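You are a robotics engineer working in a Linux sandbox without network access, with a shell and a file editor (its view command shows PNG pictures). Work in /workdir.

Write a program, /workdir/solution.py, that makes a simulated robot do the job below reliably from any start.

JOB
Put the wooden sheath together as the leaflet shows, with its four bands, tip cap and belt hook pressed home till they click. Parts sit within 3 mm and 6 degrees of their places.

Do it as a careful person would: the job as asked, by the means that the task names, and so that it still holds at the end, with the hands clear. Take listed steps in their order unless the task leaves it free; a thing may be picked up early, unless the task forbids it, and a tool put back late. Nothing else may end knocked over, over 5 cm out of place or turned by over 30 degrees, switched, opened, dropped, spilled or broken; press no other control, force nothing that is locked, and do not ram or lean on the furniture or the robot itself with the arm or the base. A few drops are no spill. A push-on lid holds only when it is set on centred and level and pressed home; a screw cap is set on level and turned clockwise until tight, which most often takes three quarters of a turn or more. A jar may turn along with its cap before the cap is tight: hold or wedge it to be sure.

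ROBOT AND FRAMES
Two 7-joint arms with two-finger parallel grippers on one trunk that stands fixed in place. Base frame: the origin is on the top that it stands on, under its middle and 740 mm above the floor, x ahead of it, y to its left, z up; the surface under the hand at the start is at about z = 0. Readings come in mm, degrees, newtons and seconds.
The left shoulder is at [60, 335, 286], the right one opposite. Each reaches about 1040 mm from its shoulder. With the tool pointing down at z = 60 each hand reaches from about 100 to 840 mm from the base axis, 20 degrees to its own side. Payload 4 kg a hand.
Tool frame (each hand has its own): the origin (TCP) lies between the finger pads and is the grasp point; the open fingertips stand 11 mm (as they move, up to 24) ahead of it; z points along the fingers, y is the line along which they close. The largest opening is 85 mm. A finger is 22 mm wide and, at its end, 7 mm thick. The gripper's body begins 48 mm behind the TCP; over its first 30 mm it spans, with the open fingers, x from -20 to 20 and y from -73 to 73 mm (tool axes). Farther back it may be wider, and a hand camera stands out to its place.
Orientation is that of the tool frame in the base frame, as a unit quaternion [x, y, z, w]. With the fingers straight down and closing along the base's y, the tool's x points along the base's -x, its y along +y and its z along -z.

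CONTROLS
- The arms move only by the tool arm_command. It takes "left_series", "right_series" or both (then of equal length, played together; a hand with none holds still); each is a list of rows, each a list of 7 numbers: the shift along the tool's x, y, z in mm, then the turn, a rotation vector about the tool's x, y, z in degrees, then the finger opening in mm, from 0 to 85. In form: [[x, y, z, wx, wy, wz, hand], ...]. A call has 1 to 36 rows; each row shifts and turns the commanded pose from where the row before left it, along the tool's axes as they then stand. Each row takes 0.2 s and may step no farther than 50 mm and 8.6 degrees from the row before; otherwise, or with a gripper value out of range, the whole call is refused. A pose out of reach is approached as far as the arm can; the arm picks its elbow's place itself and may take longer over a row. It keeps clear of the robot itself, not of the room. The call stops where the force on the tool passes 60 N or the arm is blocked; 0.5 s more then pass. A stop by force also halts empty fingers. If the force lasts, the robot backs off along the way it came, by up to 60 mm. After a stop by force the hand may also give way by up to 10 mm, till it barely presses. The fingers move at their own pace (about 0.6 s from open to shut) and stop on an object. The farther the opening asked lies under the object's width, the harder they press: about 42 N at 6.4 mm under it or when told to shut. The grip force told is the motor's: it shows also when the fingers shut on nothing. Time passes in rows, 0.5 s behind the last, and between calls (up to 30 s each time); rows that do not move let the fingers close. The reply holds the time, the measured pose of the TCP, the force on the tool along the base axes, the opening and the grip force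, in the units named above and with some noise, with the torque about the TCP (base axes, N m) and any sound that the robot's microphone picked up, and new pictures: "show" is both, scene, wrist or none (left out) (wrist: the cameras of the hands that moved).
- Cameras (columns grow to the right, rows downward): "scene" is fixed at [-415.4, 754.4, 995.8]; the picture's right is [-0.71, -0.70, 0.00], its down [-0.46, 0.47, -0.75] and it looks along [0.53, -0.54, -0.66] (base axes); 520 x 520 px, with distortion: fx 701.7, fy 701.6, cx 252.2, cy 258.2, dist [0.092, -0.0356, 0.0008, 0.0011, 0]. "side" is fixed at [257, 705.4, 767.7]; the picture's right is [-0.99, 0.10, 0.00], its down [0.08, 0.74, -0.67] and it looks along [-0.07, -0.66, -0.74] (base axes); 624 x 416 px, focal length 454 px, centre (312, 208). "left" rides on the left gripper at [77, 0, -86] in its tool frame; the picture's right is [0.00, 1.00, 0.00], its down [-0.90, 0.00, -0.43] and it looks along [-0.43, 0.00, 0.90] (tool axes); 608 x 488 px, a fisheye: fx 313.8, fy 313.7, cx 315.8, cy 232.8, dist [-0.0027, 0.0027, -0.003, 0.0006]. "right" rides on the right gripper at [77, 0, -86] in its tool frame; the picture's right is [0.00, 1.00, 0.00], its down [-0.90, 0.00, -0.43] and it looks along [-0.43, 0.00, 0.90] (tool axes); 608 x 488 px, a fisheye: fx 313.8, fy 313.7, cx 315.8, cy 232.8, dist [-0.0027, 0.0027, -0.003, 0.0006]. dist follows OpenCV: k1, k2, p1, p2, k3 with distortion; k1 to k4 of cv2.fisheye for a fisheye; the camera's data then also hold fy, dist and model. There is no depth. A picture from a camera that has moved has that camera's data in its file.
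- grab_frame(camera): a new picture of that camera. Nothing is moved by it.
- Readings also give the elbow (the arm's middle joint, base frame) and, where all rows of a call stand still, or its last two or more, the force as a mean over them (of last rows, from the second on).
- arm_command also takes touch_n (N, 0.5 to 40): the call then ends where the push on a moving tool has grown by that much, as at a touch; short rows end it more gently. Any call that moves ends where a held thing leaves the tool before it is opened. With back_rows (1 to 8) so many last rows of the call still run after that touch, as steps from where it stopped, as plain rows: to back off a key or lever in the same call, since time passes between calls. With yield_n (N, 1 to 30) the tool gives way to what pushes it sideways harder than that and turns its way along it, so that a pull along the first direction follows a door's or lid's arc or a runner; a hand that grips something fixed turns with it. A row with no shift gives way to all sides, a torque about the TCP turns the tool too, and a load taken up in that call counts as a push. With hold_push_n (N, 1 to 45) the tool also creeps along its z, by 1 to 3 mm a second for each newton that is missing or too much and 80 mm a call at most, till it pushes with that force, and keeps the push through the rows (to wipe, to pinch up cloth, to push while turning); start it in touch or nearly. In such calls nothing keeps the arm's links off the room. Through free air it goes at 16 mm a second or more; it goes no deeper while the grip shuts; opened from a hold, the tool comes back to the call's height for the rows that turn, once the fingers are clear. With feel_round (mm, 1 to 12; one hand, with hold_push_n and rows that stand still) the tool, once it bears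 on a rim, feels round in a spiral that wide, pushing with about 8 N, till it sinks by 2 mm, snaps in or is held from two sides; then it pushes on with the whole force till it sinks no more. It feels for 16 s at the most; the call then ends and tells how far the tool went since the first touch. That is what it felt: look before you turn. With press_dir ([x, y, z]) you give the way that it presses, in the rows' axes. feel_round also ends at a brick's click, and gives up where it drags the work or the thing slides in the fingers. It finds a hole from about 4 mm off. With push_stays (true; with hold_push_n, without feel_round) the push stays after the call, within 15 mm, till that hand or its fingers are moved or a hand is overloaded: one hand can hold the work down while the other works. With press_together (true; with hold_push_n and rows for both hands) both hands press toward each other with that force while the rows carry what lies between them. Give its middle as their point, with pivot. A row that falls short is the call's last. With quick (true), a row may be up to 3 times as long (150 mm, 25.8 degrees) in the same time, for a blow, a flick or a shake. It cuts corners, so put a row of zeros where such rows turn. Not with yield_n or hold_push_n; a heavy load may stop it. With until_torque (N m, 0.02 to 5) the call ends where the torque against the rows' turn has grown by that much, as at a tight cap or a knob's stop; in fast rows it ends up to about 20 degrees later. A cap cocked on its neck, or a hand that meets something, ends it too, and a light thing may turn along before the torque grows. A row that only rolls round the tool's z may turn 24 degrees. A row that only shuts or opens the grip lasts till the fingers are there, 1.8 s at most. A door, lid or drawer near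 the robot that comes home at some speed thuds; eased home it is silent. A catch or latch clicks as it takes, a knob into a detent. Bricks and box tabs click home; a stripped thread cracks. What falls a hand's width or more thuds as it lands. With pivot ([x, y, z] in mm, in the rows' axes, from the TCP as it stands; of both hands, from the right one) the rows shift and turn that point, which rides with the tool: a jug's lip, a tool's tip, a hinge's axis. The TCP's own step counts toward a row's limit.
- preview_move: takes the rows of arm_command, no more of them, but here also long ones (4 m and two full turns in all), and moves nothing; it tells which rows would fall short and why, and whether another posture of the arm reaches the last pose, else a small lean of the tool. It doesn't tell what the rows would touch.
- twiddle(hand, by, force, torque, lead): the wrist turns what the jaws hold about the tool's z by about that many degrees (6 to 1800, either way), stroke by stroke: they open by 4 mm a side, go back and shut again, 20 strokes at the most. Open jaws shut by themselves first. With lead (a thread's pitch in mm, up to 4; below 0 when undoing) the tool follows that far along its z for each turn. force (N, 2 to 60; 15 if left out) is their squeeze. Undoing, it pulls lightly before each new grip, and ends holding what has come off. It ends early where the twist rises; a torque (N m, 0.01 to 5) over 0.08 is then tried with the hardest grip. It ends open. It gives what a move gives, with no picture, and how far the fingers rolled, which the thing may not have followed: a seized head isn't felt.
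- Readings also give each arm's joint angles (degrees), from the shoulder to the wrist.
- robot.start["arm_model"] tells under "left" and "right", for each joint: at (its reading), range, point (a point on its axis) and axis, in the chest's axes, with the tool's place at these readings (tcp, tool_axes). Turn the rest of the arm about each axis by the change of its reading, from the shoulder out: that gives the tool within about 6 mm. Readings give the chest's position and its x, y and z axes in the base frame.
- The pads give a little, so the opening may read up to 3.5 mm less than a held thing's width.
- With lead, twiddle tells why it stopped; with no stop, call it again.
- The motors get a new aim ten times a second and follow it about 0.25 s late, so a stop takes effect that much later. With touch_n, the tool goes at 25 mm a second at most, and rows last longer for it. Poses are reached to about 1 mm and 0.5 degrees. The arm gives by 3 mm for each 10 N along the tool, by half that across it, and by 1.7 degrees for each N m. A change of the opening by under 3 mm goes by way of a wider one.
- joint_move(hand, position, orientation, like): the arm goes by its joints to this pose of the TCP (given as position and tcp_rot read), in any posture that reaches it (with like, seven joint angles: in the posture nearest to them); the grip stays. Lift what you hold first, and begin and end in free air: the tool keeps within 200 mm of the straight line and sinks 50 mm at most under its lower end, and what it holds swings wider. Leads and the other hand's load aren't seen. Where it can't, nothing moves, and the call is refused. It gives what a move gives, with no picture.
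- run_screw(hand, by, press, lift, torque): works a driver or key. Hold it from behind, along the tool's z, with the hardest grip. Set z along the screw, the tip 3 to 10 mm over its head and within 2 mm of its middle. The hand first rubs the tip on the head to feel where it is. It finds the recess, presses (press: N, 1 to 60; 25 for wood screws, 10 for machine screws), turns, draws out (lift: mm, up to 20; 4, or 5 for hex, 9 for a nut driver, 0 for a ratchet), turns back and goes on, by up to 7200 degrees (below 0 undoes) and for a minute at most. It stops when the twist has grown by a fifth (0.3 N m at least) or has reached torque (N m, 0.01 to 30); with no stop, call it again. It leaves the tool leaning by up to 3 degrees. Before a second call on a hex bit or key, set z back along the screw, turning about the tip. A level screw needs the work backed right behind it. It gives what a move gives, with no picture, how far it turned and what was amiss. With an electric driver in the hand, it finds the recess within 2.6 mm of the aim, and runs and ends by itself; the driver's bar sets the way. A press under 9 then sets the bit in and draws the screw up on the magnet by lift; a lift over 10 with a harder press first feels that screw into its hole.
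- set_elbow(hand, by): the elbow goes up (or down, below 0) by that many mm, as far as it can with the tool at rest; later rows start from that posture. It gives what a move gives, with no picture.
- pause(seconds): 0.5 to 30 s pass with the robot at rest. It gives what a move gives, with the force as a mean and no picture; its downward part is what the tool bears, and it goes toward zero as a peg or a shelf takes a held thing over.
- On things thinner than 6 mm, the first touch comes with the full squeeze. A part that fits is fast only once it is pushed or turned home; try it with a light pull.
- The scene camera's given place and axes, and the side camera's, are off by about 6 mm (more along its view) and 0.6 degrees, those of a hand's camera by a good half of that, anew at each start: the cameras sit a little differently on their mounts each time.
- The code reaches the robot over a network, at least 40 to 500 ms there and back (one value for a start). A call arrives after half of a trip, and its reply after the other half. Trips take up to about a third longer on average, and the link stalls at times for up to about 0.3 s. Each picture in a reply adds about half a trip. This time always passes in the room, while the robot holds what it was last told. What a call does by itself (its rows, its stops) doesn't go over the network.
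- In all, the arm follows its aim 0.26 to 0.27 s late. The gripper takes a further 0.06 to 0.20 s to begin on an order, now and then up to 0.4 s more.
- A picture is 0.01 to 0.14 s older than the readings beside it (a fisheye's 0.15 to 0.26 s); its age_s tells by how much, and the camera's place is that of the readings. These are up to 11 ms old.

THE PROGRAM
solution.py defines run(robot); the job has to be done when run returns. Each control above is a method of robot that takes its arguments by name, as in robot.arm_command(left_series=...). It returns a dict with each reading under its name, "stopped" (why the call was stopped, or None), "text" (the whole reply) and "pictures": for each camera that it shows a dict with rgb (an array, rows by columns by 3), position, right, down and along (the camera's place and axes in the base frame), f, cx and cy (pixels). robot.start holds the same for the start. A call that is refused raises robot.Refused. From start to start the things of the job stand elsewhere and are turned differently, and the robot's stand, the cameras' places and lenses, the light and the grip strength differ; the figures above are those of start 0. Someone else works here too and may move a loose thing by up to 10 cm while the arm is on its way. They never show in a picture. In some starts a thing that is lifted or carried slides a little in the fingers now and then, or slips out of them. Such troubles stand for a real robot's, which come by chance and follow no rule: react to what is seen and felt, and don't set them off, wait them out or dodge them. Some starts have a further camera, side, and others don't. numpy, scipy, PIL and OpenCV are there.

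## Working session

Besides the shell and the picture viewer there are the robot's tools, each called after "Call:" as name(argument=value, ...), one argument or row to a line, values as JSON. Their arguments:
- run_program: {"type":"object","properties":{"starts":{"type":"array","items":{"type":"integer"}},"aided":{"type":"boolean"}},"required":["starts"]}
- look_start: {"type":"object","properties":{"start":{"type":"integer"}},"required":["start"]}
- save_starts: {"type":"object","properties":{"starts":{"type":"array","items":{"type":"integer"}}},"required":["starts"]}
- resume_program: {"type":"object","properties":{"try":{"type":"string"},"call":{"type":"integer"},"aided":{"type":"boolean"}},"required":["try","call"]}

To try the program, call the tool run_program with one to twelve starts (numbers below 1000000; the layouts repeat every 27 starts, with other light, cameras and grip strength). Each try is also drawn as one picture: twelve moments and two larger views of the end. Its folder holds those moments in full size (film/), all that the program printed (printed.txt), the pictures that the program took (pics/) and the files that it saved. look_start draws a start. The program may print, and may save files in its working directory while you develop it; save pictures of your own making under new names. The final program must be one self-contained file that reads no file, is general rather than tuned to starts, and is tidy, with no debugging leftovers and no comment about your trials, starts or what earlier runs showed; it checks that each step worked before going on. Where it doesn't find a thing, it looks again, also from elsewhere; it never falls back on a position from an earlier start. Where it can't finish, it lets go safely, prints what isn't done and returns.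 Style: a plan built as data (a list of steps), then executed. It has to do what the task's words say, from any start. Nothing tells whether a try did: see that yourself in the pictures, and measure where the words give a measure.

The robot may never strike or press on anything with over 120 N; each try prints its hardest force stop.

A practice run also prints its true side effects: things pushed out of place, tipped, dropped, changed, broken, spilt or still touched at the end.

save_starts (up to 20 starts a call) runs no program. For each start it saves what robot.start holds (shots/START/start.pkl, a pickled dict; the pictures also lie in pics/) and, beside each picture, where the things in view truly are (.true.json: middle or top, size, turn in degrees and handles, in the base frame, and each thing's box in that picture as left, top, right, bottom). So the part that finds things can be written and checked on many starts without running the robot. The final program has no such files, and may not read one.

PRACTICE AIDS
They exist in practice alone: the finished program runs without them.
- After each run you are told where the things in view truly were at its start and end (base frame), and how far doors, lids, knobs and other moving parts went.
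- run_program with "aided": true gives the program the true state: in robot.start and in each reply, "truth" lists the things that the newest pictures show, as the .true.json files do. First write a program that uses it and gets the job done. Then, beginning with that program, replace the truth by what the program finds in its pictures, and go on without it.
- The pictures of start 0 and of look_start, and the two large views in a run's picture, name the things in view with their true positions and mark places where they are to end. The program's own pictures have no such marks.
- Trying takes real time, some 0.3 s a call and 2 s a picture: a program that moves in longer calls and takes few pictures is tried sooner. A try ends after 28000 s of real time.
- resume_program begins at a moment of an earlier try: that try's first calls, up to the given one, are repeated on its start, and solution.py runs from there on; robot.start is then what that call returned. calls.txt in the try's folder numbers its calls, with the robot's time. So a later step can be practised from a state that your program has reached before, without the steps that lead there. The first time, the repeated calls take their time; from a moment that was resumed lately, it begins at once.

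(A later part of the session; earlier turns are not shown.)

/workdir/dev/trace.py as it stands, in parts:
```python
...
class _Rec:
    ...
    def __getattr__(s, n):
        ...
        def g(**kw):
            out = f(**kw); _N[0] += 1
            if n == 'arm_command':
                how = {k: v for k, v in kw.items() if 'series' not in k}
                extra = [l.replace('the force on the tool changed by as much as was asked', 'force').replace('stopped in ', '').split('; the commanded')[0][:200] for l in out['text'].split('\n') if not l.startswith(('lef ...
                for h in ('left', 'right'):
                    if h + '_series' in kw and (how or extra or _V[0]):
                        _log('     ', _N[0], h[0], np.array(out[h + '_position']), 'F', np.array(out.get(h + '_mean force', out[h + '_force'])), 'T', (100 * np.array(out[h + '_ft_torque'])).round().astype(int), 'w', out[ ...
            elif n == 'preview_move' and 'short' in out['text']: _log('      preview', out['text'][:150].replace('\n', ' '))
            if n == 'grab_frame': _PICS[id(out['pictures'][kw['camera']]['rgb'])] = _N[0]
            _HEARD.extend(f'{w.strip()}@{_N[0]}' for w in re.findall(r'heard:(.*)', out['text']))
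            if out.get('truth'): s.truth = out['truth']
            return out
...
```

```bash
cd /workdir; for n in 0 2 7 15; do echo "#### $n"; awk '/== slide band 1 on/,/== slide band 2 on/' runs/033_start$n/trace.txt | grep -v "settle" | cut -c1-175 | sed 's/the force on the tool//; s/(right hand): force//' | head -90; done
```

```text
#### 0
== slide band 1 on @339 t=542 cpu=69
  take @339 sheath right lean -0 w53 open 69 cost 0.0 at [222.6 132.0  21.6] yaw -109
    fit#26 confirm sheath support 0.84 d [-0.9 -0.1  0.0] [-0.0  0.0 -0.0] at [213.7  84.2  14.7] -109.07 T [214  84  20] -109 0
      343 r [221.8 132.7  38.0] F [ 0.3  0.1 -0.2] T [ 2 -1 -1] w 69.5 touch 
      345 r [222.8 133.5  22.7] F [-0.1  0.0  0.0] T [0 3 0] w 69.5 touch 
  put_down @349 right lean -0 w53 open 69 cost 0.0 at [352.7 109.0  21.6] yaw -90
      353 r [352.2 108.5  24.9] F [ 0.2 -0.6 -2.5] T [8 5 0] w 53.3 touch 
      355 r [352.3 110.2  21.6] F [ 0.5  0.4 -0.7] T [10 -1 -5] w 53.3 touch 
  take @357 band 1 right lean 25 w58 open 74 cost 1.0 at [ 376.0 -209.1   23.7] yaw 68
    fit#27 confirm band 1 support 0.65 d [-0.5  0.1  0.0] [ 0.0 -0.0 -0.4] at [ 380.5 -198.4   15.5] -112.63 T [ 380 -199   16] 70 90
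      364 r [ 376.2 -208.5   40.5] F [ 0.4 -0.8 -0.2] T [ 2  1 -2] w 74.5 touch 
      366 r [ 376.8 -208.9   25.6] F [-0.1 -0.1  0.1] T [ 1  3 -1] w 74.5 touch 
  take @373 sheath left lean 25 w53 open 69 cost 0.6 at [352.7 116.5  24.3] yaw -90
    fit#28 confirm sheath support 0.71 d [0.8 0.3 0.0] [-0.0 -0.0  0.8] at [360.3  59.2  14.7] -89.16 T [361  60  20] -89 0
      378 l [352.7 115.4  39.1] F [-0.1 -0.1  0.6] T [-2 -2  1] w 68.9 touch 
      380 l [351.0 116.1  25.4] F [ 0.1 -0.9 -0.8] T [-3  2  1] w 68.9 touch 
      387 r [ 356.0 -143.3   61.9] F [-0.1  0.1  0.0] T [-4 -3  2] w 57.4 touch 
    fit#29 look_in_hand sheath support 0.65 d [-1.2  0.0 -0.1] [-0.0 -0.0 -0.1] at [360.9  58.1  59.6] -88.96 T [361  60  65] -89 0
    fit#30 look_in_hand band 1 support 0.59 d [-0.2 -0.0 -0.1] [0.0 0.2 0.0] at [ 355.8 -132.1   54.2] -89.24 T [ 356 -132   55] 133 90
  slide_along @394 [346.9   0.6   9.9] -> 336.5 9.9
      395 r [ 357.0 -125.4   61.4] F [-0.6  0.3  0.2] T [0 2 0] w 57.4 touch 
  slide_along @395 [336.2   0.1   9.3] -> 326.5 14.5
      396 r [ 356.3 -116.1   66.8] F [-0.4  0.4 -1.1] T [-2 -2  2] w 57.4 touch 
  slide_along @396 [326.4  -0.4  13.7] -> 180.0 14.5
      397 r [354.0  30.1  66.8] F [ 0.3 -0.6 -1.1] T [-3 -2  5] w 57.4 touch 
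  lay_down @397 
      398 l [355.5 118.0  30.3] F [-0.2 -0.6 -0.2] T [-7  5  2] w 53.4 touch 
      398 r [355.9  32.6  27.0] F [ 0.4 -0.3 -1.8] T [-4 -5  1] w 57.4 touch 
      399 l [355.2 118.0  25.6] F [1.5 0.1 3.0] T [-23  10   2] w 53.4 touch 
      399 r [356.1  32.8  23.4] F [-1.2 -0.3  3.4] T [ -3 -32  -2] w 57.4 touch 
== press band 1 home @402 t=637 cpu=71
    fit#31 confirm sheath support 0.90 d [-1.4 -0.5 -0.0] [ 0.0 -0.0  0.1] at [362.7  61.8  16.5] -88.96 T [363  63  22] -89 0
    seats [99.0]
  take @410 sheath left lean 25 w58 open 74 cost 0.3 at [353.2 181.8  25.3] yaw -89
    fit#32 confirm sheath support 0.65 d [-0.2 -0.0 -0.0] [ 0.0 -0.0 -0.1] at [362.7  62.0  16.5] -89.08 T [363  63  22] -89 0
      415 l [353.3 181.9  41.1] F [-0.9 -0.1 -0.7] T [3 4 0] w 73.2 touch 
      417 l [353.1 181.8  26.2] F [-0.1 -0.2  0.7] T [-2  1 -2] w 73.2 touch 
      423 r [355.3  39.3  41.5] F [-0.3  0.4 -0.9] T [ 0 -1  0] w 74.5 touch 
      425 r [356.1  38.4  25.6] F [0.2 0.0 0.2] T [3 1 1] w 74.5 touch 
  push_home @430 
  slide_along @430 [176.8   0.4  14.4] -> 81.5 14.2
      431 r [354.3 133.4  24.6] F [-0.7 -1.1 -0.5] T [-7 -1  2] w 57.6 touch 
  shove @431 6 from [82.4 -0.1 13.5]
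      432 r [354.2 133.5  24.7] F [-0.1 -1.6 -1.1] T [-4  1  0] w 57.6  
      433 r [354.5 132.5  24.5] F [-0.4  1.0 -0.0] T [2 0 1] w 57.6  
      434 r [354.7 141.2  24.5] F [-0.4 -0.1  0.4] T [ 2 -5 -3] w 57.6 touch ['row 15 ']
  shove @434 9 from [76.2  0.1 13.0]
      435 r [354.6 140.8  24.5] F [ 0.2 -0.7 -1.3] T [ 3  2 -2] w 57.6  
      436 r [354.8 144.1  24.7] F [-0.7 -1.4 -0.3] T [3 6 4] w 57.6 touch ['row 14 ']
  DIAG [76.1  0.2 13.5  0.0 -1.3 -0.1] holder T [ 6.0 -5.0  1.0] F [-0.6  1.4  0.3]
    fit#33 _snap_views sheath support 0.35 d [ 0.3  0.0 -0.0] [ 0.0 -0.2  0.1] at [363.4  67.4  16.0] -89.00 T [364  68  21] -89 0
    fit#34 _snap_views band 1 support 0.36 d [0.1 0.0 0.0] [-0.0  0.0  0.0] at [354.7 154.7  16.1] -89.00 T [355 149  16] -90 90
  shove @438 -3 from [76.1  0.2 13.5]
      439 r [354.7 144.1  25.0] F [ 0.4 -0.7 -0.6] T [ -1  -4 -14] w 57.6  
      440 r [354.2 143.0  25.2] F [0.8 0.3 0.4] T [ 3  5 -5] w 57.6 touch ['row 5 ']
  shove @440 -9 from [76.4  0.1 13.5]
      441 r [354.3 143.0  25.3] F [ 0.2 -0.1  0.1] T [ -2 -12 -11] w 57.6  
      442 r [354.1 129.4  25.1] F [ 0.4  0.8 -0.3] T [ 6 -1  2] w 57.6 touch 
      443 r [354.1 129.3  25.0] F [ 0.0  0.5 -0.0] T [ 0 -2 -1] w 57.6  
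  shove @443 9 from [89.9 -0.3 13.3]
      444 r [354.1 129.2  25.0] F [0.2 0.3 0.1] T [2 3 3] w 57.6  
      445 r [354.5 146.2  24.8] F [ 0.7 -5.4  0.3] T [-4 -2 -2] w 57.6 touch 
  DIAG [76.4 -0.0 13.0  0.1 -1.6 -0.5] holder T [ 9.0  4.0 -3.0] F [-0.2  6.4  1.5]
      446 r [354.3 146.1  24.8] F [ 0.3 -6.3  0.0] T [-6 -2 -8] w 57.6  
      447 r [354.5 145.0  25.4] F [ 0.2 -4.0  0.1] T [ -4   0 -10] w 57.6  
      448 r [354.5 145.0  25.4] F [ 0.3 -4.2  0.1] T [ -7 -11 -11] w 57.6  
      449 r [354.1 144.6  25.2] F [ 0.0 -2.6 -0.2] T [ -6  11 -10] w 57.6  
      450 r [354.1 144.6  25.2] F [-0.1 -2.7  0.1] T [ -2   4 -12] w 57.6  
      451 r [353.7 144.1  25.4] F [ 0.4 -1.7  0.1] T [-6 11  6] w 57.6  
      452 r [353.7 144.1  25.4] F [ 0.4 -1.6  0.1] T [ 0 -2  1] w 57.6  
      453 r [354.0 143.6  25.3] F [-0.3  0.2 -0.1] T [-4  1  4] w 57.6  
      454 r [354.1 143.6  25.2] F [-0.7  0.5  0.1] T [ 1 11 -5] w 57.6  
      455 r [353.5 143.6  25.3] F [-0.8  0.2 -0.1] T [-3 -1 11] w 57.6  
  shove @455 13 from [76.0 -0.2 13.2]
      456 r [353.6 143.6  25.4] F [-0.7  0.1 -0.1] T [-4  0 18] w 57.6  
      457 r [354.3 149.8  25.1] F [-0.7 -0.4 -1.8] T [-1  4  2] w 57.6 touch ['row 21 ']
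  DIAG [75.5 -0.3 13.3 -0.1 -1.7 -1.8] holder T [10.0 -3.0 -4.0] F [ 0.0 -0.1  1.6]
      458 r [354.1 149.7  25.4] F [-0.1 -0.3 -2.2] T [ -6 -17   2] w 57.6  
      459 r [354.0 149.4  25.5] F [ 1.4  0.1 -1.2] T [ 0 16 -3] w 57.6  
      460 r [353.9 149.4  25.3] F [ 2.2  0.5 -1.1] T [ 0 20  0] w 57.6  
      461 r [354.4 150.0  24.8] F [ 0.0 -1.0  0.1] T [ 0 -4  7] w 57.6  
      462 r [354.4 149.9  24.9] F [-0.8 -1.8 -0.5] T [ 0  3 20] w 57.6  
      463 r [354.5 149.6  24.8] F [-0.2 -0.9 -0.2] T [ 1 -9 -8] w 57.6  
      464 r [354.5 149.5  24.8] F [-0.1 -1.0  0.2] T [  3  -5 -14] w 57.6  
      465 r [354.0 149.2  24.5] F [ 0.9 -0.4  0.4] T [  7  -3 -10] w 57.6  
      466 r [354.1 149.1  24.5] F [1.2 0.3 0.0] T [ 3 -7 14] w 57.6  
      467 r [354.9 148.8  24.6] F [-0.1  0.3  0.7] T [ 1  9 -5] w 57.6  
  shove @467 18 from [76.4 -0.1 13.3]
      468 r [354.8 148.8  24.7] F [0.4 0.1 0.3] T [3 9 0] w 57.6  
      469 r [355.7 156.6  24.7] F [ 0.0 -0.6 -0.1] T [ -7 -11 -12] w 57.6 touch ['row 25 ']
#### 2
== slide band 1 on @272 t=436 cpu=45
  take @272 sheath right lean -0 w53 open 69 cost 0.0 at [222.4 190.0  21.6] yaw -89
    fit#23 confirm sheath support 0.94 d [-0.3 -0.3  0.0] [-0.0  0.0  0.0] at [230.3 141.4  14.7] -88.92 T [230 141  20] -89 0
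      276 r [221.0 189.7  37.7] F [-0.1 -0.7  0.6] T [1 1 0] w 69.6 touch 
      278 r [222.0 189.3  22.5] F [0.4 0.5 0.1] T [-2  2  3] w 69.6 touch 
  put_down @282 right lean -0 w53 open 69 cost 0.0 at [352.7 129.0  21.6] yaw -90
      285 r [350.9 130.3  26.0] F [-0.2 -0.2 -2.7] T [ 6 -4 -2] w 53.3 touch 
      288 r [352.8 130.1  21.9] F [-0.1 -0.3 -0.4] T [5 0 8] w 53.3 touch 
  take @290 band 1 right lean 25 w58 open 74 cost 0.1 at [ 347.1 -235.7   23.7] yaw 97
    fit#24 confirm band 1 support 0.73 d [-0.0 -0.2  0.0] [ 0.0 -0.0  2.6] at [ 345.5 -224.7   15.5] -80.28 T [ 346 -225   16] 101 90
      295 r [ 347.7 -235.2   39.6] F [0.4 0.8 0.1] T [ 3  1 -3] w 74.4 touch 
      297 r [ 346.2 -235.0   24.9] F [-0.2 -0.2 -0.4] T [-2 -3 -1] w 74.4 touch 
  take @303 sheath left lean 25 w53 open 69 cost 0.5 at [352.7 136.5  24.3] yaw -90
    fit#25 confirm sheath support 0.56 d [0.7 0.0 0.0] [-0.0 -0.0 -0.2] at [360.0  79.3  14.7] -90.25 T [360  80  20] -90 0
      308 l [351.3 135.2  41.1] F [ 0.2  0.3 -0.4] T [0 1 0] w 69.7 touch 
      310 l [351.9 135.5  26.0] F [ 0.0 -0.2 -1.0] T [0 1 1] w 69.7 touch 
      318 r [ 352.6 -121.6   63.3] F [ 0.2 -0.5  0.5] T [ 2 -3  2] w 57.3 touch 
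    fit#26 look_in_hand sheath support 0.54 d [-1.5  0.0 -0.1] [0.0 0.2 0.0] at [359.0  78.1  60.6] -90.32 T [359  81  65] -90 0
    fit#27 look_in_hand band 1 support 0.59 d [-0.3  0.0 -0.0] [ 0.0  0.0 -0.0] at [ 352.6 -110.7   54.7] -90.53 T [ 353 -111   55] -149 90
  slide_along @322 [346.7  -0.0   9.5] -> 336.5 9.9
      323 r [ 350.1 -106.1   63.2] F [0.0 0.7 0.0] T [ 2  1 -1] w 57.3 touch 
  slide_along @323 [337.4  -0.2   9.7] -> 326.5 14.5
      324 r [349.8 -94.6  67.9] F [ 0.5  1.0 -0.3] T [-1 -1  1] w 57.3 touch 
  slide_along @324 [325.7  -1.1  13.8] -> 180.0 14.5
      325 r [351.6  47.9  69.5] F [ 0.3 -1.7 -5.3] T [-14  -3   2] w 57.3 touch 
  lay_down @325 
      326 l [352.5 136.8  29.6] F [ 0.3 -0.6  1.4] T [-16  -1   5] w 53.4 touch 
      326 r [352.5  49.3  28.4] F [-0.6  0.0 -3.5] T [-8  2  0] w 57.3 touch 
      327 l [352.7 137.6  25.2] F [-0.2 -0.3 -2.3] T [ 6 -1  1] w 53.4 touch ['row 8 (left hand): force']
      327 r [351.9  50.3  24.0] F [-0.9 -0.4 -1.5] T [ 1 -2 -1] w 57.3 touch ['row 8 (left hand): force']
== press band 1 home @330 t=527 cpu=48
    fit#28 confirm sheath support 0.91 d [-2.1  0.8  0.0] [-0.0 -0.0  0.7] at [360.3  81.6  16.5] -89.74 T [360  82  22] -90 0
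    seats [101.5]
  take @337 sheath left lean 25 w58 open 74 cost 0.2 at [352.5 201.7  25.3] yaw -90
    fit#29 confirm sheath support 0.55 d [-0.5 -0.0  0.0] [-0.0 -0.0 -0.1] at [360.3  82.1  16.5] -89.88 T [360  82  22] -90 0
      342 l [352.8 201.8  40.6] F [ 0.9 -0.4  0.1] T [-3  2 -2] w 72.9 touch 
      345 l [352.3 203.6  25.8] F [-0.1 -0.4 -0.1] T [ 1  0 -2] w 72.9 touch 
      352 r [353.6  55.4  38.8] F [0.6 0.5 0.1] T [-2  1 -1] w 74.3 touch 
      355 r [352.1  55.1  25.0] F [-0.3  0.0 -0.5] T [1 1 0] w 74.3 touch 
  push_home @360 
  slide_along @360 [179.7  -0.6  14.4] -> 81.5 14.2
      361 r [352.8 151.2  25.4] F [ 0.7  0.7 -2.8] T [ 3 -3 -2] w 57.5 touch ['row 20 ']
      362 r [352.0 147.4  26.4] F [ 1.2  2.4 -6.4] T [ 2  1 -1] w 57.5  
      363 r [352.7 149.5  26.3] F [ 0.2 -0.9 -4.0] T [-3 -3 -1] w 57.5 touch ['row 2 ']
      364 r [353.5 146.5  28.0] F [-1.6  2.6 -8.0] T [ -3 -11  -4] w 57.5  
      365 r [354.1 149.3  27.4] F [-0.4 -0.8 -2.1] T [ 0 -5  1] w 57.5 touch ['row 2 ']
      366 r [352.7 143.8  28.1] F [ 2.5  1.0 -4.6] T [ 0 -5  0] w 57.5  
      367 r [352.5 150.2  27.7] F [ 1.6  1.6 -4.6] T [ 2 -2 -1] w 57.5 touch ['row 3 ']
      368 r [351.9 146.0  27.5] F [ 2.0  2.3 -3.7] T [-4 -7  0] w 57.5  
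      369 r [352.7 156.8  27.1] F [ 1.5 -2.6 -3.3] T [-5 -3 -2] w 57.5 touch 
  shove @369 6 from [83.4  0.1 13.7]
      370 r [352.7 157.4  27.3] F [ 1.0 -1.8 -3.1] T [-5 -1 -5] w 57.5  
      371 r [352.3 157.4  26.2] F [ 1.2 -0.3 -0.5] T [-1 -1  2] w 57.5  
      372 r [353.2 165.9  25.9] F [ 0.7 -0.2 -2.9] T [ 0 -2 -9] w 57.5 touch ['row 19 ']
  shove @372 9 from [75.9  0.4 13.1]
      373 r [353.4 165.9  25.9] F [ 0.8 -0.0 -3.0] T [-4 -1 -8] w 57.5  
      374 r [353.7 165.9  25.4] F [-0.4  0.2 -1.5] T [1 1 3] w 57.5  
      375 r [353.4 169.9  24.9] F [-0.3 -0.9 -2.1] T [ 1 -6 -8] w 57.5 touch ['row 14 ']
  DIAG [76.1  0.2 13.1  0.1 -1.1 -0.4] holder T [9.0 6.0 1.0] F [-0.1  1.2 -1.4]
    fit#30 _snap_views sheath support 0.36 d [ 0.6  0.0 -0.0] [0.0 0.1 0.1] at [361.7  93.6  17.1] -89.61 T [362  93  22] -89 1
    fit#31 _snap_views band 1 support 0.28 d [-0.0  0.0  0.0] [-0.0  0.1  0.0] at [353.8 181.0  16.9] -89.85 T [354 175  17] -122 90
  shove @377 -3 from [76.1  0.2 13.1]
      378 r [353.6 169.9  25.0] F [ 0.2 -0.1 -3.2] T [-5 -5 -1] w 57.5  
      379 r [353.3 170.0  24.0] F [ 1.2 -1.9  0.3] T [3 0 6] w 57.5  
      380 r [354.0 169.2  24.2] F [-0.4  1.1  0.4] T [ 6 -6  1] w 57.5  
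      381 r [354.1 167.9  24.1] F [-1.3  0.5  1.0] T [-9 -6  0] w 57.5 touch ['row 6 ']
  shove @381 -9 from [76.3  0.8 13.0]
      382 r [354.1 168.3  24.1] F [-0.1 -0.9  2.2] T [-4 -8 -3] w 57.5  
      383 r [353.9 167.3  24.2] F [ 0.5  2.2 -1.9] T [ 7 -1  0] w 57.5  
      384 r [354.2 168.3  24.1] F [-0.2 -1.7  0.1] T [-1  2  1] w 57.5  
      385 r [353.8 167.8  24.0] F [ 1.0 -0.1  2.3] T [-2  2  5] w 57.5  
      386 r [353.8 167.8  24.1] F [ 1.0  0.6 -1.5] T [ 0 -4 -1] w 57.5  
      387 r [354.9 153.1  24.3] F [-0.1  2.3 -0.6] T [5 0 3] w 57.5 touch 
      388 r [354.9 153.0  24.3] F [-0.0  1.5  0.0] T [-2 -3  4] w 57.5  
      389 r [354.6 153.7  24.0] F [ 0.1 -1.0  0.2] T [ 0  1 -1] w 57.5  
      390 r [354.3 154.1  24.0] F [ 0.4 -0.8  0.0] T [ 2 -4 -1] w 57.5  
  shove @390 9 from [90.7  0.7 13.4]
      391 r [354.2 154.1  24.0] F [ 0.5 -0.3  0.0] T [ 4 -4  0] w 57.5  
      392 r [354.7 171.6  24.3] F [-0.4 -6.0 -2.0] T [-3  4  5] w 57.5 touch 
  DIAG [76.2  0.4 13.4 -0.0 -1.2 -0.0] holder T [ 1.0 -3.0 -7.0] F [-0.5  6.1 -0.3]
      393 r [354.7 171.6  24.3] F [-0.0 -6.8 -1.7] T [ -1 -14   8] w 57.5  
      394 r [354.9 170.1  24.3] F [ 0.0 -3.7 -0.9] T [ 2 15 -3] w 57.5  
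      395 r [354.8 170.1  24.3] F [-0.1 -3.8 -0.8] T [ -4  -2 -10] w 57.5  
      396 r [354.1 169.5  24.1] F [ 0.8 -2.9 -0.7] T [-5 12 -2] w 57.5  
      397 r [354.0 169.6  24.1] F [ 0.4 -2.9 -0.8] T [-9  2 -4] w 57.5  
      398 r [354.3 168.7  24.2] F [-1.0 -0.3  1.4] T [ 3 32 -1] w 57.5  
      399 r [354.3 168.5  24.2] F [-1.6  0.8  2.8] T [ 6 10  0] w 57.5  
      400 r [353.7 167.9  23.9] F [0.4 1.6 0.4] T [-1  3  1] w 57.5  
      401 r [353.7 168.0  23.9] F [0.6 1.5 0.3] T [-2 13  0] w 57.5  
      402 r [353.9 168.5  24.1] F [-0.2  0.3 -1.6] T [-1 -7  4] w 57.5  
#### 7
== slide band 1 on @404 t=635 cpu=61
  take @404 sheath left lean -0 w53 open 69 cost 0.0 at [171.3 -32.0  21.6] yaw 89
      406 l [171.0 -33.1  66.7] F [ 0.2  0.5 -0.4] T [2 0 1] w 69.1  ['head pan, tilt: [-11.4, 65.6]']
    fit#29 confirm sheath support 0.87 d [ 0.5 -0.1  0.0] [-0.0  0.0  0.1] at [177.5 -81.7  14.7] -91.11 T [178 -82  20] -91 0
      408 l [170.7 -30.7  37.2] F [0.8 0.4 0.2] T [-2  0 -3] w 69.1 touch ['head pan, tilt: [-11.4, 65.6]']
      409 l [171.6 -32.8  37.6] F [-0.5  0.3  0.0] T [-1  0  0] w 69.1  ['head pan, tilt: [-11.4, 65.6]']
      410 l [172.1 -32.6  22.4] F [ 0.9  0.3 -0.1] T [0 4 3] w 69.1 touch ['head pan, tilt: [-11.4, 65.6]']
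      411 l [171.0 -32.2  22.3] F [-0.4  0.2 -1.4] T [ 3 -1  1] w 69.1  ['head pan, tilt: [-11.4, 65.6]']
      412 l [171.2 -32.3  22.5] F [-0.1  0.5  1.6] T [-1  4  3] w 53.2  ['head pan, tilt: [-11.4, 65.6]']
      413 l [170.8 -33.0  27.2] F [-0.3  0.2 -2.7] T [4 0 0] w 53.2  ['head pan, tilt: [-11.4, 65.6]']
      414 l [170.8 -33.3  65.9] F [-0.7 -0.5 -3.1] T [10 -2  3] w 53.2  ['head pan, tilt: [-11.4, 65.6]']
  put_down @414 left lean -0 w53 open 69 cost 0.6 at [318.6  10.5  21.6] yaw -100
      416 l [203.3 -23.4 310.4] F [-0.3  0.6 -2.5] T [4 5 2] w 53.2  ['head pan, tilt: [-11.4, 65.6]']
      417 l [299.5   4.3 310.2] F [-0.8  0.5 -2.2] T [-4  0 -2] w 53.2  ['head pan, tilt: [-11.4, 65.6]']
      418 l [318.9   9.5  68.7] F [-0.9  0.5 -3.0] T [-6  2 -1] w 53.2  ['head pan, tilt: [-11.4, 65.6]']
      419 l [318.7  10.4  24.3] F [ 0.4  0.5 -1.8] T [-7 -1 -4] w 53.2 touch ['head pan, tilt: [-11.4, 65.6]']
      420 l [318.6  10.0  25.4] F [-0.1 -1.1 -2.7] T [-7  4  2] w 53.2  ['head pan, tilt: [-11.4, 65.6]']
      421 l [318.6   9.8  22.5] F [-0.1 -1.1  0.2] T [12 -8 -2] w 53.2 touch ['head pan, tilt: [-11.4, 65.6]']
      422 l [318.9   9.9  21.3] F [-0.1  0.2  0.1] T [1 0 0] w 68.9  ['head pan, tilt: [-11.4, 65.6]']
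      423 l [318.1   9.1  67.5] F [0.1 0.3 0.4] T [-2  0  0] w 68.9  ['head pan, tilt: [-11.4, 65.6]']
  take @423 band 1 left lean -30 w58 open 74 cost 1.2 at [ 193.7 -376.2   24.5] yaw 90
      425 l [336.1 -54.0  66.4] F [ 0.2  0.7 -0.8] T [ 1 -5 -2] w 74.3  ['head pan, tilt: [-11.4, 65.6]']
      426 l [ 194.0 -374.4   73.8] F [-0.3  0.2 -0.4] T [-3  2  2] w 74.3  ['head pan, tilt: [-11.4, 65.6]']
      427 l [ 193.5 -375.6   68.7] F [0.5 0.4 0.0] T [-1  2  0] w 74.3  ['head pan, tilt: [-11.4, 65.6]']
    fit#30 confirm band 1 support 0.89 d [-0.5 -0.2  0.0] [-0.0 -0.0  0.0] at [ 193.4 -382.3   15.5] -90.01 T [ 194 -383   16] 92 90
      429 l [ 193.7 -376.5   39.4] F [-0.8 -0.5 -0.5] T [ 1  1 -1] w 74.3 touch ['head pan, tilt: [-11.4, 65.6]']
      430 l [ 193.9 -376.6   40.2] F [-0.7  0.3  0.8] T [ 4 -1 -1] w 74.3  ['head pan, tilt: [-11.4, 65.6]']
      431 l [ 193.4 -376.3   39.5] F [-0.1 -0.2  0.5] T [-3  0  4] w 74.3  ['head pan, tilt: [-11.4, 65.6]']
      432 l [ 192.6 -375.2   25.8] F [-0.7  0.1  0.1] T [-3 -2  1] w 74.3 touch ['head pan, tilt: [-11.4, 65.6]']
      433 l [ 193.7 -375.6   24.6] F [-0.5  0.4  0.2] T [ 2  2 -1] w 74.3  ['head pan, tilt: [-11.4, 65.6]']
      434 l [ 193.7 -375.7   24.9] F [0.1 0.0 0.1] T [-2 -1 -1] w 57.5  ['head pan, tilt: [-11.4, 65.6]']
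      435 l [ 193.7 -376.3   29.8] F [ 0.9 -0.4  0.4] T [-2 -4  0] w 57.5  ['head pan, tilt: [-11.4, 65.6]']
      436 l [ 193.8 -376.0   69.6] F [-0.4 -1.2  0.6] T [-6  2 -6] w 57.5  ['head pan, tilt: [-11.4, 65.6]']
  put_down @436 left lean -30 w58 open 74 cost 0.6 at [213.3   5.7  24.5] yaw 60
      438 l [210.4 -46.5  70.0] F [-0.1  0.1  0.3] T [3 2 1] w 57.5  ['head pan, tilt: [-11.4, 65.6]']
      440 l [213.4   5.2  71.1] F [-0.1  0.4 -0.1] T [-4 -3 -5] w 57.5  ['head pan, tilt: [-11.4, 65.6]']
      441 l [212.6   5.6  26.7] F [ 0.0  0.5 -0.6] T [-2  0  0] w 57.5 touch ['head pan, tilt: [-11.4, 65.6]']
      442 l [214.0   5.9  27.9] F [ 0.5  0.5 -0.7] T [-1 -2 -1] w 57.5  ['head pan, tilt: [-11.4, 65.6]']
      443 l [212.8   5.4  25.0] F [-0.3  0.0  0.3] T [-4 -3  0] w 57.5 touch ['head pan, tilt: [-11.4, 65.6]', 'row 5 (left hand): force']
      444 l [212.9   5.4  25.0] F [ 0.1 -0.1  0.2] T [ 0  0 -2] w 74.2  ['head pan, tilt: [-11.4, 65.6]']
      445 l [211.7   6.2  70.5] F [-0.1 -0.8  1.3] T [-2  1 -2] w 74.9  ['head pan, tilt: [-11.4, 65.6]']
  take @445 band 1 left lean 25 w58 open 74 cost 0.0 at [204.5  -9.6  23.7] yaw 60
      447 l [204.7 -11.4  68.5] F [0.2 0.3 0.4] T [ 1 -2 -2] w 74.4  ['head pan, tilt: [-11.4, 65.6]']
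    fit#31 confirm band 1 support 0.74 d [ 0.3 -0.5  0.0] [-0.0 -0.0 -0.1] at [209.4  -0.0  15.5] -120.14 T [209  -1  16] -23 90
      449 l [204.2  -9.1  38.7] F [ 0.4 -0.8  0.5] T [ 0  1 -1] w 74.4 touch ['head pan, tilt: [-11.4, 65.6]']
      450 l [204.0  -9.0  38.9] F [ 0.0  0.6 -0.6] T [ 2 -2  0] w 74.4  ['head pan, tilt: [-11.4, 65.6]']
      451 l [202.7  -9.4  25.2] F [-0.5  0.7  0.3] T [ 0 -5  0] w 74.4 touch ['head pan, tilt: [-11.4, 65.6]']
      452 l [203.0 -10.8  24.0] F [-0.8  0.0  0.4] T [1 1 4] w 74.4  ['head pan, tilt: [-11.4, 65.6]']
      453 l [204.5  -9.7  23.8] F [-0.4 -0.1 -1.1] T [-1 -1  0] w 74.4  ['head pan, tilt: [-11.4, 65.6]']
      454 l [204.4  -9.7  23.9] F [-0.2 -0.3  0.2] T [-1  1  1] w 57.8  ['head pan, tilt: [-11.4, 65.6]']
      455 l [204.9  -9.6  30.0] F [ 0.2 -0.1 -0.9] T [ 1 -2 -3] w 57.8  ['head pan, tilt: [-11.4, 65.6]']
      456 l [204.9  -9.0  68.5] F [ 0.2 -0.1 -0.4] T [ 2 -1 -1] w 57.8  ['head pan, tilt: [-11.4, 65.6]']
      458 l [138.9 173.8  87.6] F [-1.4 -0.2  0.0] T [-5  1  2] w 57.8  ['head pan, tilt: [-11.4, 65.6]']
      459 l [337.3 241.7 106.7] F [-0.2  0.0 -0.6] T [ 3  0 -2] w 57.8  ['head pan, tilt: [-11.4, 65.6]']
      461 l [362.1 257.2 107.8] F [ 0.5  0.1 -0.3] T [-1 -3  1] w 57.8  ['head pan, tilt: [-11.4, 65.6]']
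  take @461 sheath right lean 25 w53 open 69 cost 1.2 at [317.3   3.1  24.3] yaw 80
      463 r [312.8 -75.1 123.5] F [ 0.0  0.3 -0.5] T [-6  2 -1] w 69.6  ['head pan, tilt: [-11.4, 65.6]']
      464 r [319.2   3.9  67.6] F [-0.0  0.2  0.1] T [ 0  1 -2] w 69.6  ['head pan, tilt: [-11.4, 65.6]']
    fit#32 confirm sheath support 0.68 d [ 0.0 -0.4  0.0] [-0.0 -0.0 -0.4] at [320.4  60.0  14.7] 79.62 T [320  60  20] 80 0
      466 r [318.0   2.2  40.3] F [-0.5  0.0 -0.1] T [ 0  0 -3] w 69.6 touch ['head pan, tilt: [-11.4, 65.6]']
      467 r [317.3   4.1  39.6] F [ 0.1  0.0 -0.6] T [ 1 -1  0] w 69.6  ['head pan, tilt: [-11.4, 65.6]']
      468 r [317.3   3.2  39.7] F [-0.8  0.7  0.2] T [ 2  1 -1] w 69.6  ['head pan, tilt: [-11.4, 65.6]']
      469 r [316.4   3.0  24.4] F [0.7 0.9 0.4] T [4 0 1] w 69.6 touch ['head pan, tilt: [-11.4, 65.6]']
      470 r [317.4   3.6  25.2] F [-0.5 -0.4  0.3] T [-1  0 -4] w 69.6  ['head pan, tilt: [-11.4, 65.6]']
      471 r [317.5   3.6  23.8] F [-0.6 -0.3  0.6] T [3 0 1] w 69.6  ['head pan, tilt: [-11.4, 65.6]']
      472 r [317.7   2.9  24.0] F [ 0.4 -0.0  0.2] T [14 -9 -8] w 53.2  ['head pan, tilt: [-11.4, 65.6]']
      473 r [317.8   3.0  30.0] F [-0.4  0.8 -1.4] T [-4  4 -4] w 53.2  ['head pan, tilt: [-11.4, 65.6]']
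      474 r [316.8   3.7  69.6] F [ 0.2 -0.2 -2.7] T [-6  4  2] w 53.2  ['head pan, tilt: [-11.4, 65.6]']
      475 l [362.0 258.5  63.1] F [-0.7 -0.3 -1.2] T [-1  2 -1] w 57.8 touch ['head pan, tilt: [-11.4, 65.6]']
    fit#33 look_in_hand sheath support 0.56 d [-1.6  0.0 -0.2] [0.0 0.2 0.1] at [320.1  62.0  61.0] 79.50 T [320  61  66] 80 0
    fit#34 look_in_hand band 1 support 0.49 d [-0.1 -0.0 -0.1] [-0.0  0.1 -0.0] at [360.0 247.7  54.9] 79.61 T [360 248  55] -91 90
      478 l [362.2 251.2  63.0] F [ 0.0 -0.7 -0.1] T [ 4 -1  3] w 57.8  ['head pan, tilt: [-11.4, 65.6]']
      479 l [362.6 250.4  63.2] F [0.0 0.1 0.7] T [-1  0  0] w 57.8  ['head pan, tilt: [-11.4, 65.6]']
  slide_along @479 [346.1  -0.1   9.7] -> 336.5 9.9
      480 l [361.0 240.6  64.9] F [ 0.5 -0.2  0.3] T [ 1  2 -1] w 57.8 touch ['head pan, tilt: [-11.4, 65.6]']
  slide_along @480 [336.3  -0.4  11.2] -> 326.5 14.5
      481 l [359.2 231.0  67.6] F [-0.7 -0.7  0.1] T [-2  1  1] w 57.8 touch ['head pan, tilt: [-11.4, 65.6]']
  slide_along @481 [326.5   0.6  13.9] -> 180.0 14.5
      482 l [333.1  88.6  69.2] F [-0.7  0.7 -0.9] T [-1 -1 -2] w 57.8 touch ['head pan, tilt: [-11.4, 65.6]']
  lay_down @482 
      483 l [334.1  86.1  28.6] F [-0.1  0.8 -2.0] T [ 8 -5  1] w 57.8 touch ['head pan, tilt: [-11.4, 65.6]']
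      483 r [318.5   1.0  29.1] F [ 1.0 -0.3  0.5] T [ 7 -4 -6] w 53.2 touch ['head pan, tilt: [-11.4, 65.6]']
      484 l [334.1  85.5  24.1] F [ 0.2 -0.3  0.4] T [ 2 -2  1] w 57.8 touch ['head pan, tilt: [-11.4, 65.6]']
      484 r [318.1   1.2  24.7] F [1.2 0.7 2.9] T [-16   2  -2] w 53.2 touch ['head pan, tilt: [-11.4, 65.6]']
      485 l [334.2  86.0  23.6] F [-0.3 -0.3  0.1] T [-2  0  1] w 69.7  ['head pan, tilt: [-11.4, 65.6]']
      486 r [317.8   0.4  24.7] F [ 0.0 -0.1 -0.1] T [-3 -2  0] w 65.5  ['head pan, tilt: [-11.4, 65.6]']
      487 l [334.4  86.5  68.5] F [ 1.0 -0.4  0.0] T [-2 -1 -3] w 69.7  ['head pan, tilt: [-11.4, 65.6]']
      487 r [318.4   1.9  68.6] F [-0.1  0.3  0.0] T [ 3 -1 -2] w 65.5  ['head pan, tilt: [-11.4, 65.6]']
== press band 1 home @487 t=781 cpu=66
      489 l [470.5 406.6 324.8] F [-0.7  0.9  0.0] T [-1  1  3] w 69.7  ['head pan, tilt: [-11.4, 65.6]']
#### 15
== slide band 1 on @317 t=572 cpu=43
  take @317 sheath right lean 0 w53 open 69 cost 0.0 at [235.8  40.2  21.6] yaw -87
    fit#27 confirm sheath support 0.90 d [ 0.2 -0.2  0.0] [-0.0  0.0  0.1] at [245.4  -8.6  14.7] -86.98 T [246  -8  20] -87 0
      321 r [235.4  40.9  37.4] F [-0.9  0.1 -0.2] T [1 0 0] w 69.2 touch 
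      323 r [236.4  39.6  22.9] F [ 0.2  0.6 -0.2] T [ 0 -2  2] w 69.2 touch 
  put_down @327 right lean -0 w53 open 69 cost 0.0 at [372.7  29.0  21.6] yaw -90
      330 r [373.5  29.4  24.4] F [ 0.0  0.2 -2.8] T [ 6 -4  1] w 53.3 touch 
      332 r [372.1  28.6  22.0] F [ 0.7  0.5 -0.4] T [ 7 -9  0] w 53.3 touch 
  take @334 band 1 right lean 25 w58 open 74 cost 0.0 at [ 400.8 -392.2   23.7] yaw 130
    fit#28 confirm band 1 support 0.60 d [-1.2  0.2  0.0] [-0.0 -0.0 -1.6] at [ 393.1 -382.7   15.5] -51.77 T [ 393 -383   16] 130 90
      339 r [ 399.5 -391.3   40.7] F [0.2 0.0 0.5] T [-2 -3  0] w 74.3 touch 
      341 r [ 399.9 -391.4   25.5] F [-0.3  0.2 -0.1] T [-2  0  2] w 74.3 touch 
  take @348 sheath left lean 25 w53 open 69 cost 0.7 at [372.7  36.5  24.3] yaw -90
    fit#29 confirm sheath support 0.55 d [0.2 0.1 0.0] [-0.0 -0.0  0.2] at [380.1 -20.2  14.7] -89.79 T [380 -20  20] -89 0
      353 l [372.2  37.0  38.7] F [-1.0 -0.3  0.5] T [-4 -7  2] w 69.3 touch 
      355 l [372.5  36.7  25.7] F [-0.1  0.5 -0.5] T [ 0 -2  4] w 69.3 touch 
      362 r [ 374.6 -223.4   62.8] F [-0.8 -0.1 -0.6] T [ 2  1 -3] w 57.4 touch 
    fit#30 look_in_hand sheath support 0.60 d [-1.4 -0.0 -0.1] [0.0 0.2 0.2] at [381.0 -21.2  59.5] -89.80 T [381 -20  64] -90 0
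    fit#31 look_in_hand band 1 support 0.74 d [3.9 0.0 0.2] [-0.0 -1.4  0.0] at [ 374.6 -215.3   52.7] -89.67 T [ 375 -213   52] 66 91
  slide_along @370 [347.0  -0.1  10.2] -> 336.5 9.9
      371 r [ 373.9 -201.1   64.5] F [0.2 0.9 0.1] T [-2  1  2] w 57.4 touch 
  slide_along @371 [335.9  -0.3  10.3] -> 326.5 14.5
      372 r [ 375.1 -191.1   68.3] F [0.1 1.3 0.4] T [ 0 -1  3] w 57.4 touch 
  slide_along @372 [325.9   0.8  14.0] -> 180.0 14.5
      373 r [374.8 -44.6  70.4] F [-0.2  0.1 -0.9] T [-1  1  0] w 57.4 touch 
  lay_down @373 
      374 l [373.2  37.5  30.7] F [ 0.3  0.9 -0.4] T [-5  2 -3] w 53.4 touch 
      374 r [374.6 -43.8  32.1] F [-0.1  0.1 -2.0] T [-1 -2  0] w 57.4 touch 
      375 l [373.3  37.8  26.3] F [-0.1 -0.1 -1.6] T [-2  2  2] w 53.4 touch ['row 9 (left hand): force']
      375 r [374.8 -44.4  27.5] F [ 0.4 -0.4  0.4] T [0 0 1] w 57.4 touch ['row 9 (left hand): force']
== press band 1 home @378 t=684 cpu=46
    fit#32 confirm sheath support 0.92 d [ 0.1  0.1 -0.0] [-0.0 -0.0 -0.1] at [381.1 -20.5  16.5] -89.93 T [381 -19  22] -90 0
    seats [95.0]
  take @385 sheath left lean 25 w58 open 74 cost 0.3 at [373.7  99.6  25.3] yaw -90
    fit#33 confirm sheath support 0.49 d [ 0.2 -0.3  0.0] [-0.0 -0.0  0.1] at [380.8 -20.7  16.5] -89.87 T [381 -19  22] -90 0
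      390 l [373.5  99.2  39.0] F [ 0.2 -0.6 -0.5] T [ 2 -3 -2] w 73.7 touch 
      393 l [373.4  99.3  27.0] F [ 0.5 -0.4  0.6] T [1 0 4] w 73.7 touch 
      399 r [374.7 -42.3  40.5] F [ 0.2 -0.2 -0.1] T [0 1 0] w 74.7 touch 
      401 r [374.1 -40.3  26.4] F [ 0.7  0.3 -0.6] T [ 0 -2  2] w 74.7 touch 
  push_home @404 
  slide_along @404 [172.8  -0.2  14.3] -> 81.5 14.2
      405 r [372.6  52.1  25.0] F [-0.5 -0.7 -4.0] T [-4  0  3] w 58.1 touch 
  shove @405 6 from [81.6 -0.5 13.8]
      406 r [372.8  52.0  25.0] F [-0.4 -0.2 -4.1] T [-3 -5  5] w 58.1  
      407 r [373.1  51.4  24.0] F [-1.5  1.2 -0.2] T [ 0 -9  0] w 57.8  
      408 r [373.1  51.3  24.0] F [-0.7  0.5 -0.0] T [ 3 -5 -3] w 57.8  
      409 r [372.7  59.1  24.0] F [-0.2 -1.0  0.4] T [ 3  1 -2] w 57.8 touch ['row 15 ']
  shove @409 9 from [75.8 -0.8 13.5]
      410 r [372.7  59.1  24.0] F [-0.5 -0.2  0.3] T [4 2 3] w 57.8  
      411 r [372.5  61.8  24.0] F [ 0.1 -0.8 -0.3] T [ 0 -4 -9] w 57.8 touch ['row 11 ']
  DIAG [75.8 -0.7 13.4  0.0 -0.7 -0.2] holder T [ 4.0 -4.0  5.0] F [-2.0  1.1  0.4]
    fit#34 _snap_views sheath support 0.29 d [-0.0  0.0 -0.0] [ 0.0 -0.1  0.1] at [380.1 -15.9  16.5] -89.76 T [381 -15  21] -90 0
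    fit#35 _snap_views band 1 support 0.19 d [ 0.3 -0.0  0.0] [ 0.0  0.1 -0.0] at [371.6  72.1  16.2] -89.91 T [373  68  16] -124 90
  shove @413 -3 from [75.8 -0.7 13.4]
      414 r [372.9  61.9  24.0] F [1.0 0.4 0.2] T [ 2  3 -6] w 57.8  
      415 r [372.1  60.9  23.8] F [ 1.7  0.1 -0.2] T [ 4 -3 -2] w 57.8 touch ['row 5 ']
  shove @415 -9 from [75.9 -1.1 13.3]
      416 r [372.1  60.9  23.8] F [0.1 0.1 0.4] T [  0 -11   3] w 57.8  
      417 r [372.4  48.1  24.0] F [-0.1  1.3  0.6] T [ 2 -2  2] w 57.8 touch 
      418 r [372.4  48.0  24.0] F [0.7 1.6 0.1] T [ 5 -1  1] w 57.8  
      419 r [372.4  47.9  24.0] F [0.2 0.9 0.0] T [ 4 -3  2] w 57.8  
      420 r [372.4  47.9  24.0] F [ 0.2  1.0 -0.3] T [ 2 -3 -2] w 57.8  
  shove @420 9 from [88.9 -0.9 13.6]
      421 r [372.3  47.8  24.0] F [ 0.3  0.6 -0.0] T [ 1 -3 -1] w 57.8  
      422 r [372.6  64.3  23.9] F [-0.5 -1.6  0.3] T [ 0 -4  0] w 57.8 touch ['row 28 ']
  DIAG [75.8 -0.8 13.7  0.1 -0.7 -0.2] holder T [ 5.0 -3.0  1.0] F [-0.3  1.4 -0.3]
      423 r [372.7  64.2  23.9] F [ 0.2 -0.6  0.3] T [-1  7  0] w 57.8  
      424 r [372.8  64.2  23.9] F [-0.1 -0.3  0.1] T [ 0  4 -2] w 57.8  
      425 r [372.8  64.2  23.9] F [-0.0 -0.2  0.1] T [-1 -8 -4] w 57.8  
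      426 r [372.7  64.3  24.0] F [ 0.1 -0.0  0.0] T [ -3 -11  -2] w 57.8  
      427 r [372.7  64.3  24.0] F [ 0.1 -0.1 -0.1] T [-3  6 -1] w 57.8  
      428 r [372.7  64.3  24.0] F [ 0.1 -0.1 -0.2] T [-3  4  0] w 57.8  
      429 r [372.7  64.3  24.0] F [-0.1 -0.5 -0.2] T [-2 -3 -1] w 57.8  
  shove @429 13 from [75.8 -0.8 13.7]
      430 r [372.7  64.3  24.0] F [-0.3 -0.3 -0.6] T [-1 -6  4] w 57.8  
      431 r [373.2  71.2  23.9] F [ 0.0 -1.2 -0.8] T [-4 -2 -6] w 57.8 touch ['row 21 ']
  DIAG [74.8 -0.9 13.6 -0.2 -1.3 -1.1] holder T [7.0 5.0 2.0] F [-1.0  0.4  1.8]
      432 r [373.0  71.1  24.0] F [ 1.7 -0.1 -1.1] T [ -3  -6 -19] w 57.8  
      433 r [373.1  71.3  23.9] F [ 1.9 -0.3 -1.1] T [-3 -1 14] w 57.8  
      434 r [373.1  71.2  23.9] F [ 1.1 -0.3 -1.0] T [ 3  2 14] w 57.8  
      435 r [373.4  70.8  23.9] F [ 1.0  1.2 -0.2] T [-3 -7 -4] w 57.8  
      436 r [373.5  70.8  23.9] F [ 0.6  1.6 -0.0] T [-2  5 -8] w 57.8  
      437 r [373.7  71.1  23.9] F [-0.5  0.8  0.0] T [ -1 -25   0] w 57.8  
      438 r [373.6  71.1  23.9] F [-0.7  0.8  0.1] T [  2 -27   3] w 57.8  
      439 r [373.5  71.1  23.9] F [-0.3  0.2  2.7] T [ 2 28 -2] w 57.8  
      440 r [373.6  71.0  23.9] F [0.1 0.2 3.1] T [ 6 30 -5] w 57.8  
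      441 r [373.5  71.6  23.9] F [-0.3 -0.8 -2.3] T [-1 -9  4] w 57.8  
  shove @441 18 from [74.8 -0.9 13.7]
      442 r [373.5  71.7  24.0] F [-0.4 -1.8 -3.7] T [-6 -4  6] w 57.8  
      443 r [373.5  71.2  23.8] F [-1.3  0.2  1.4] T [ -2 -15  20] w 57.8  
```

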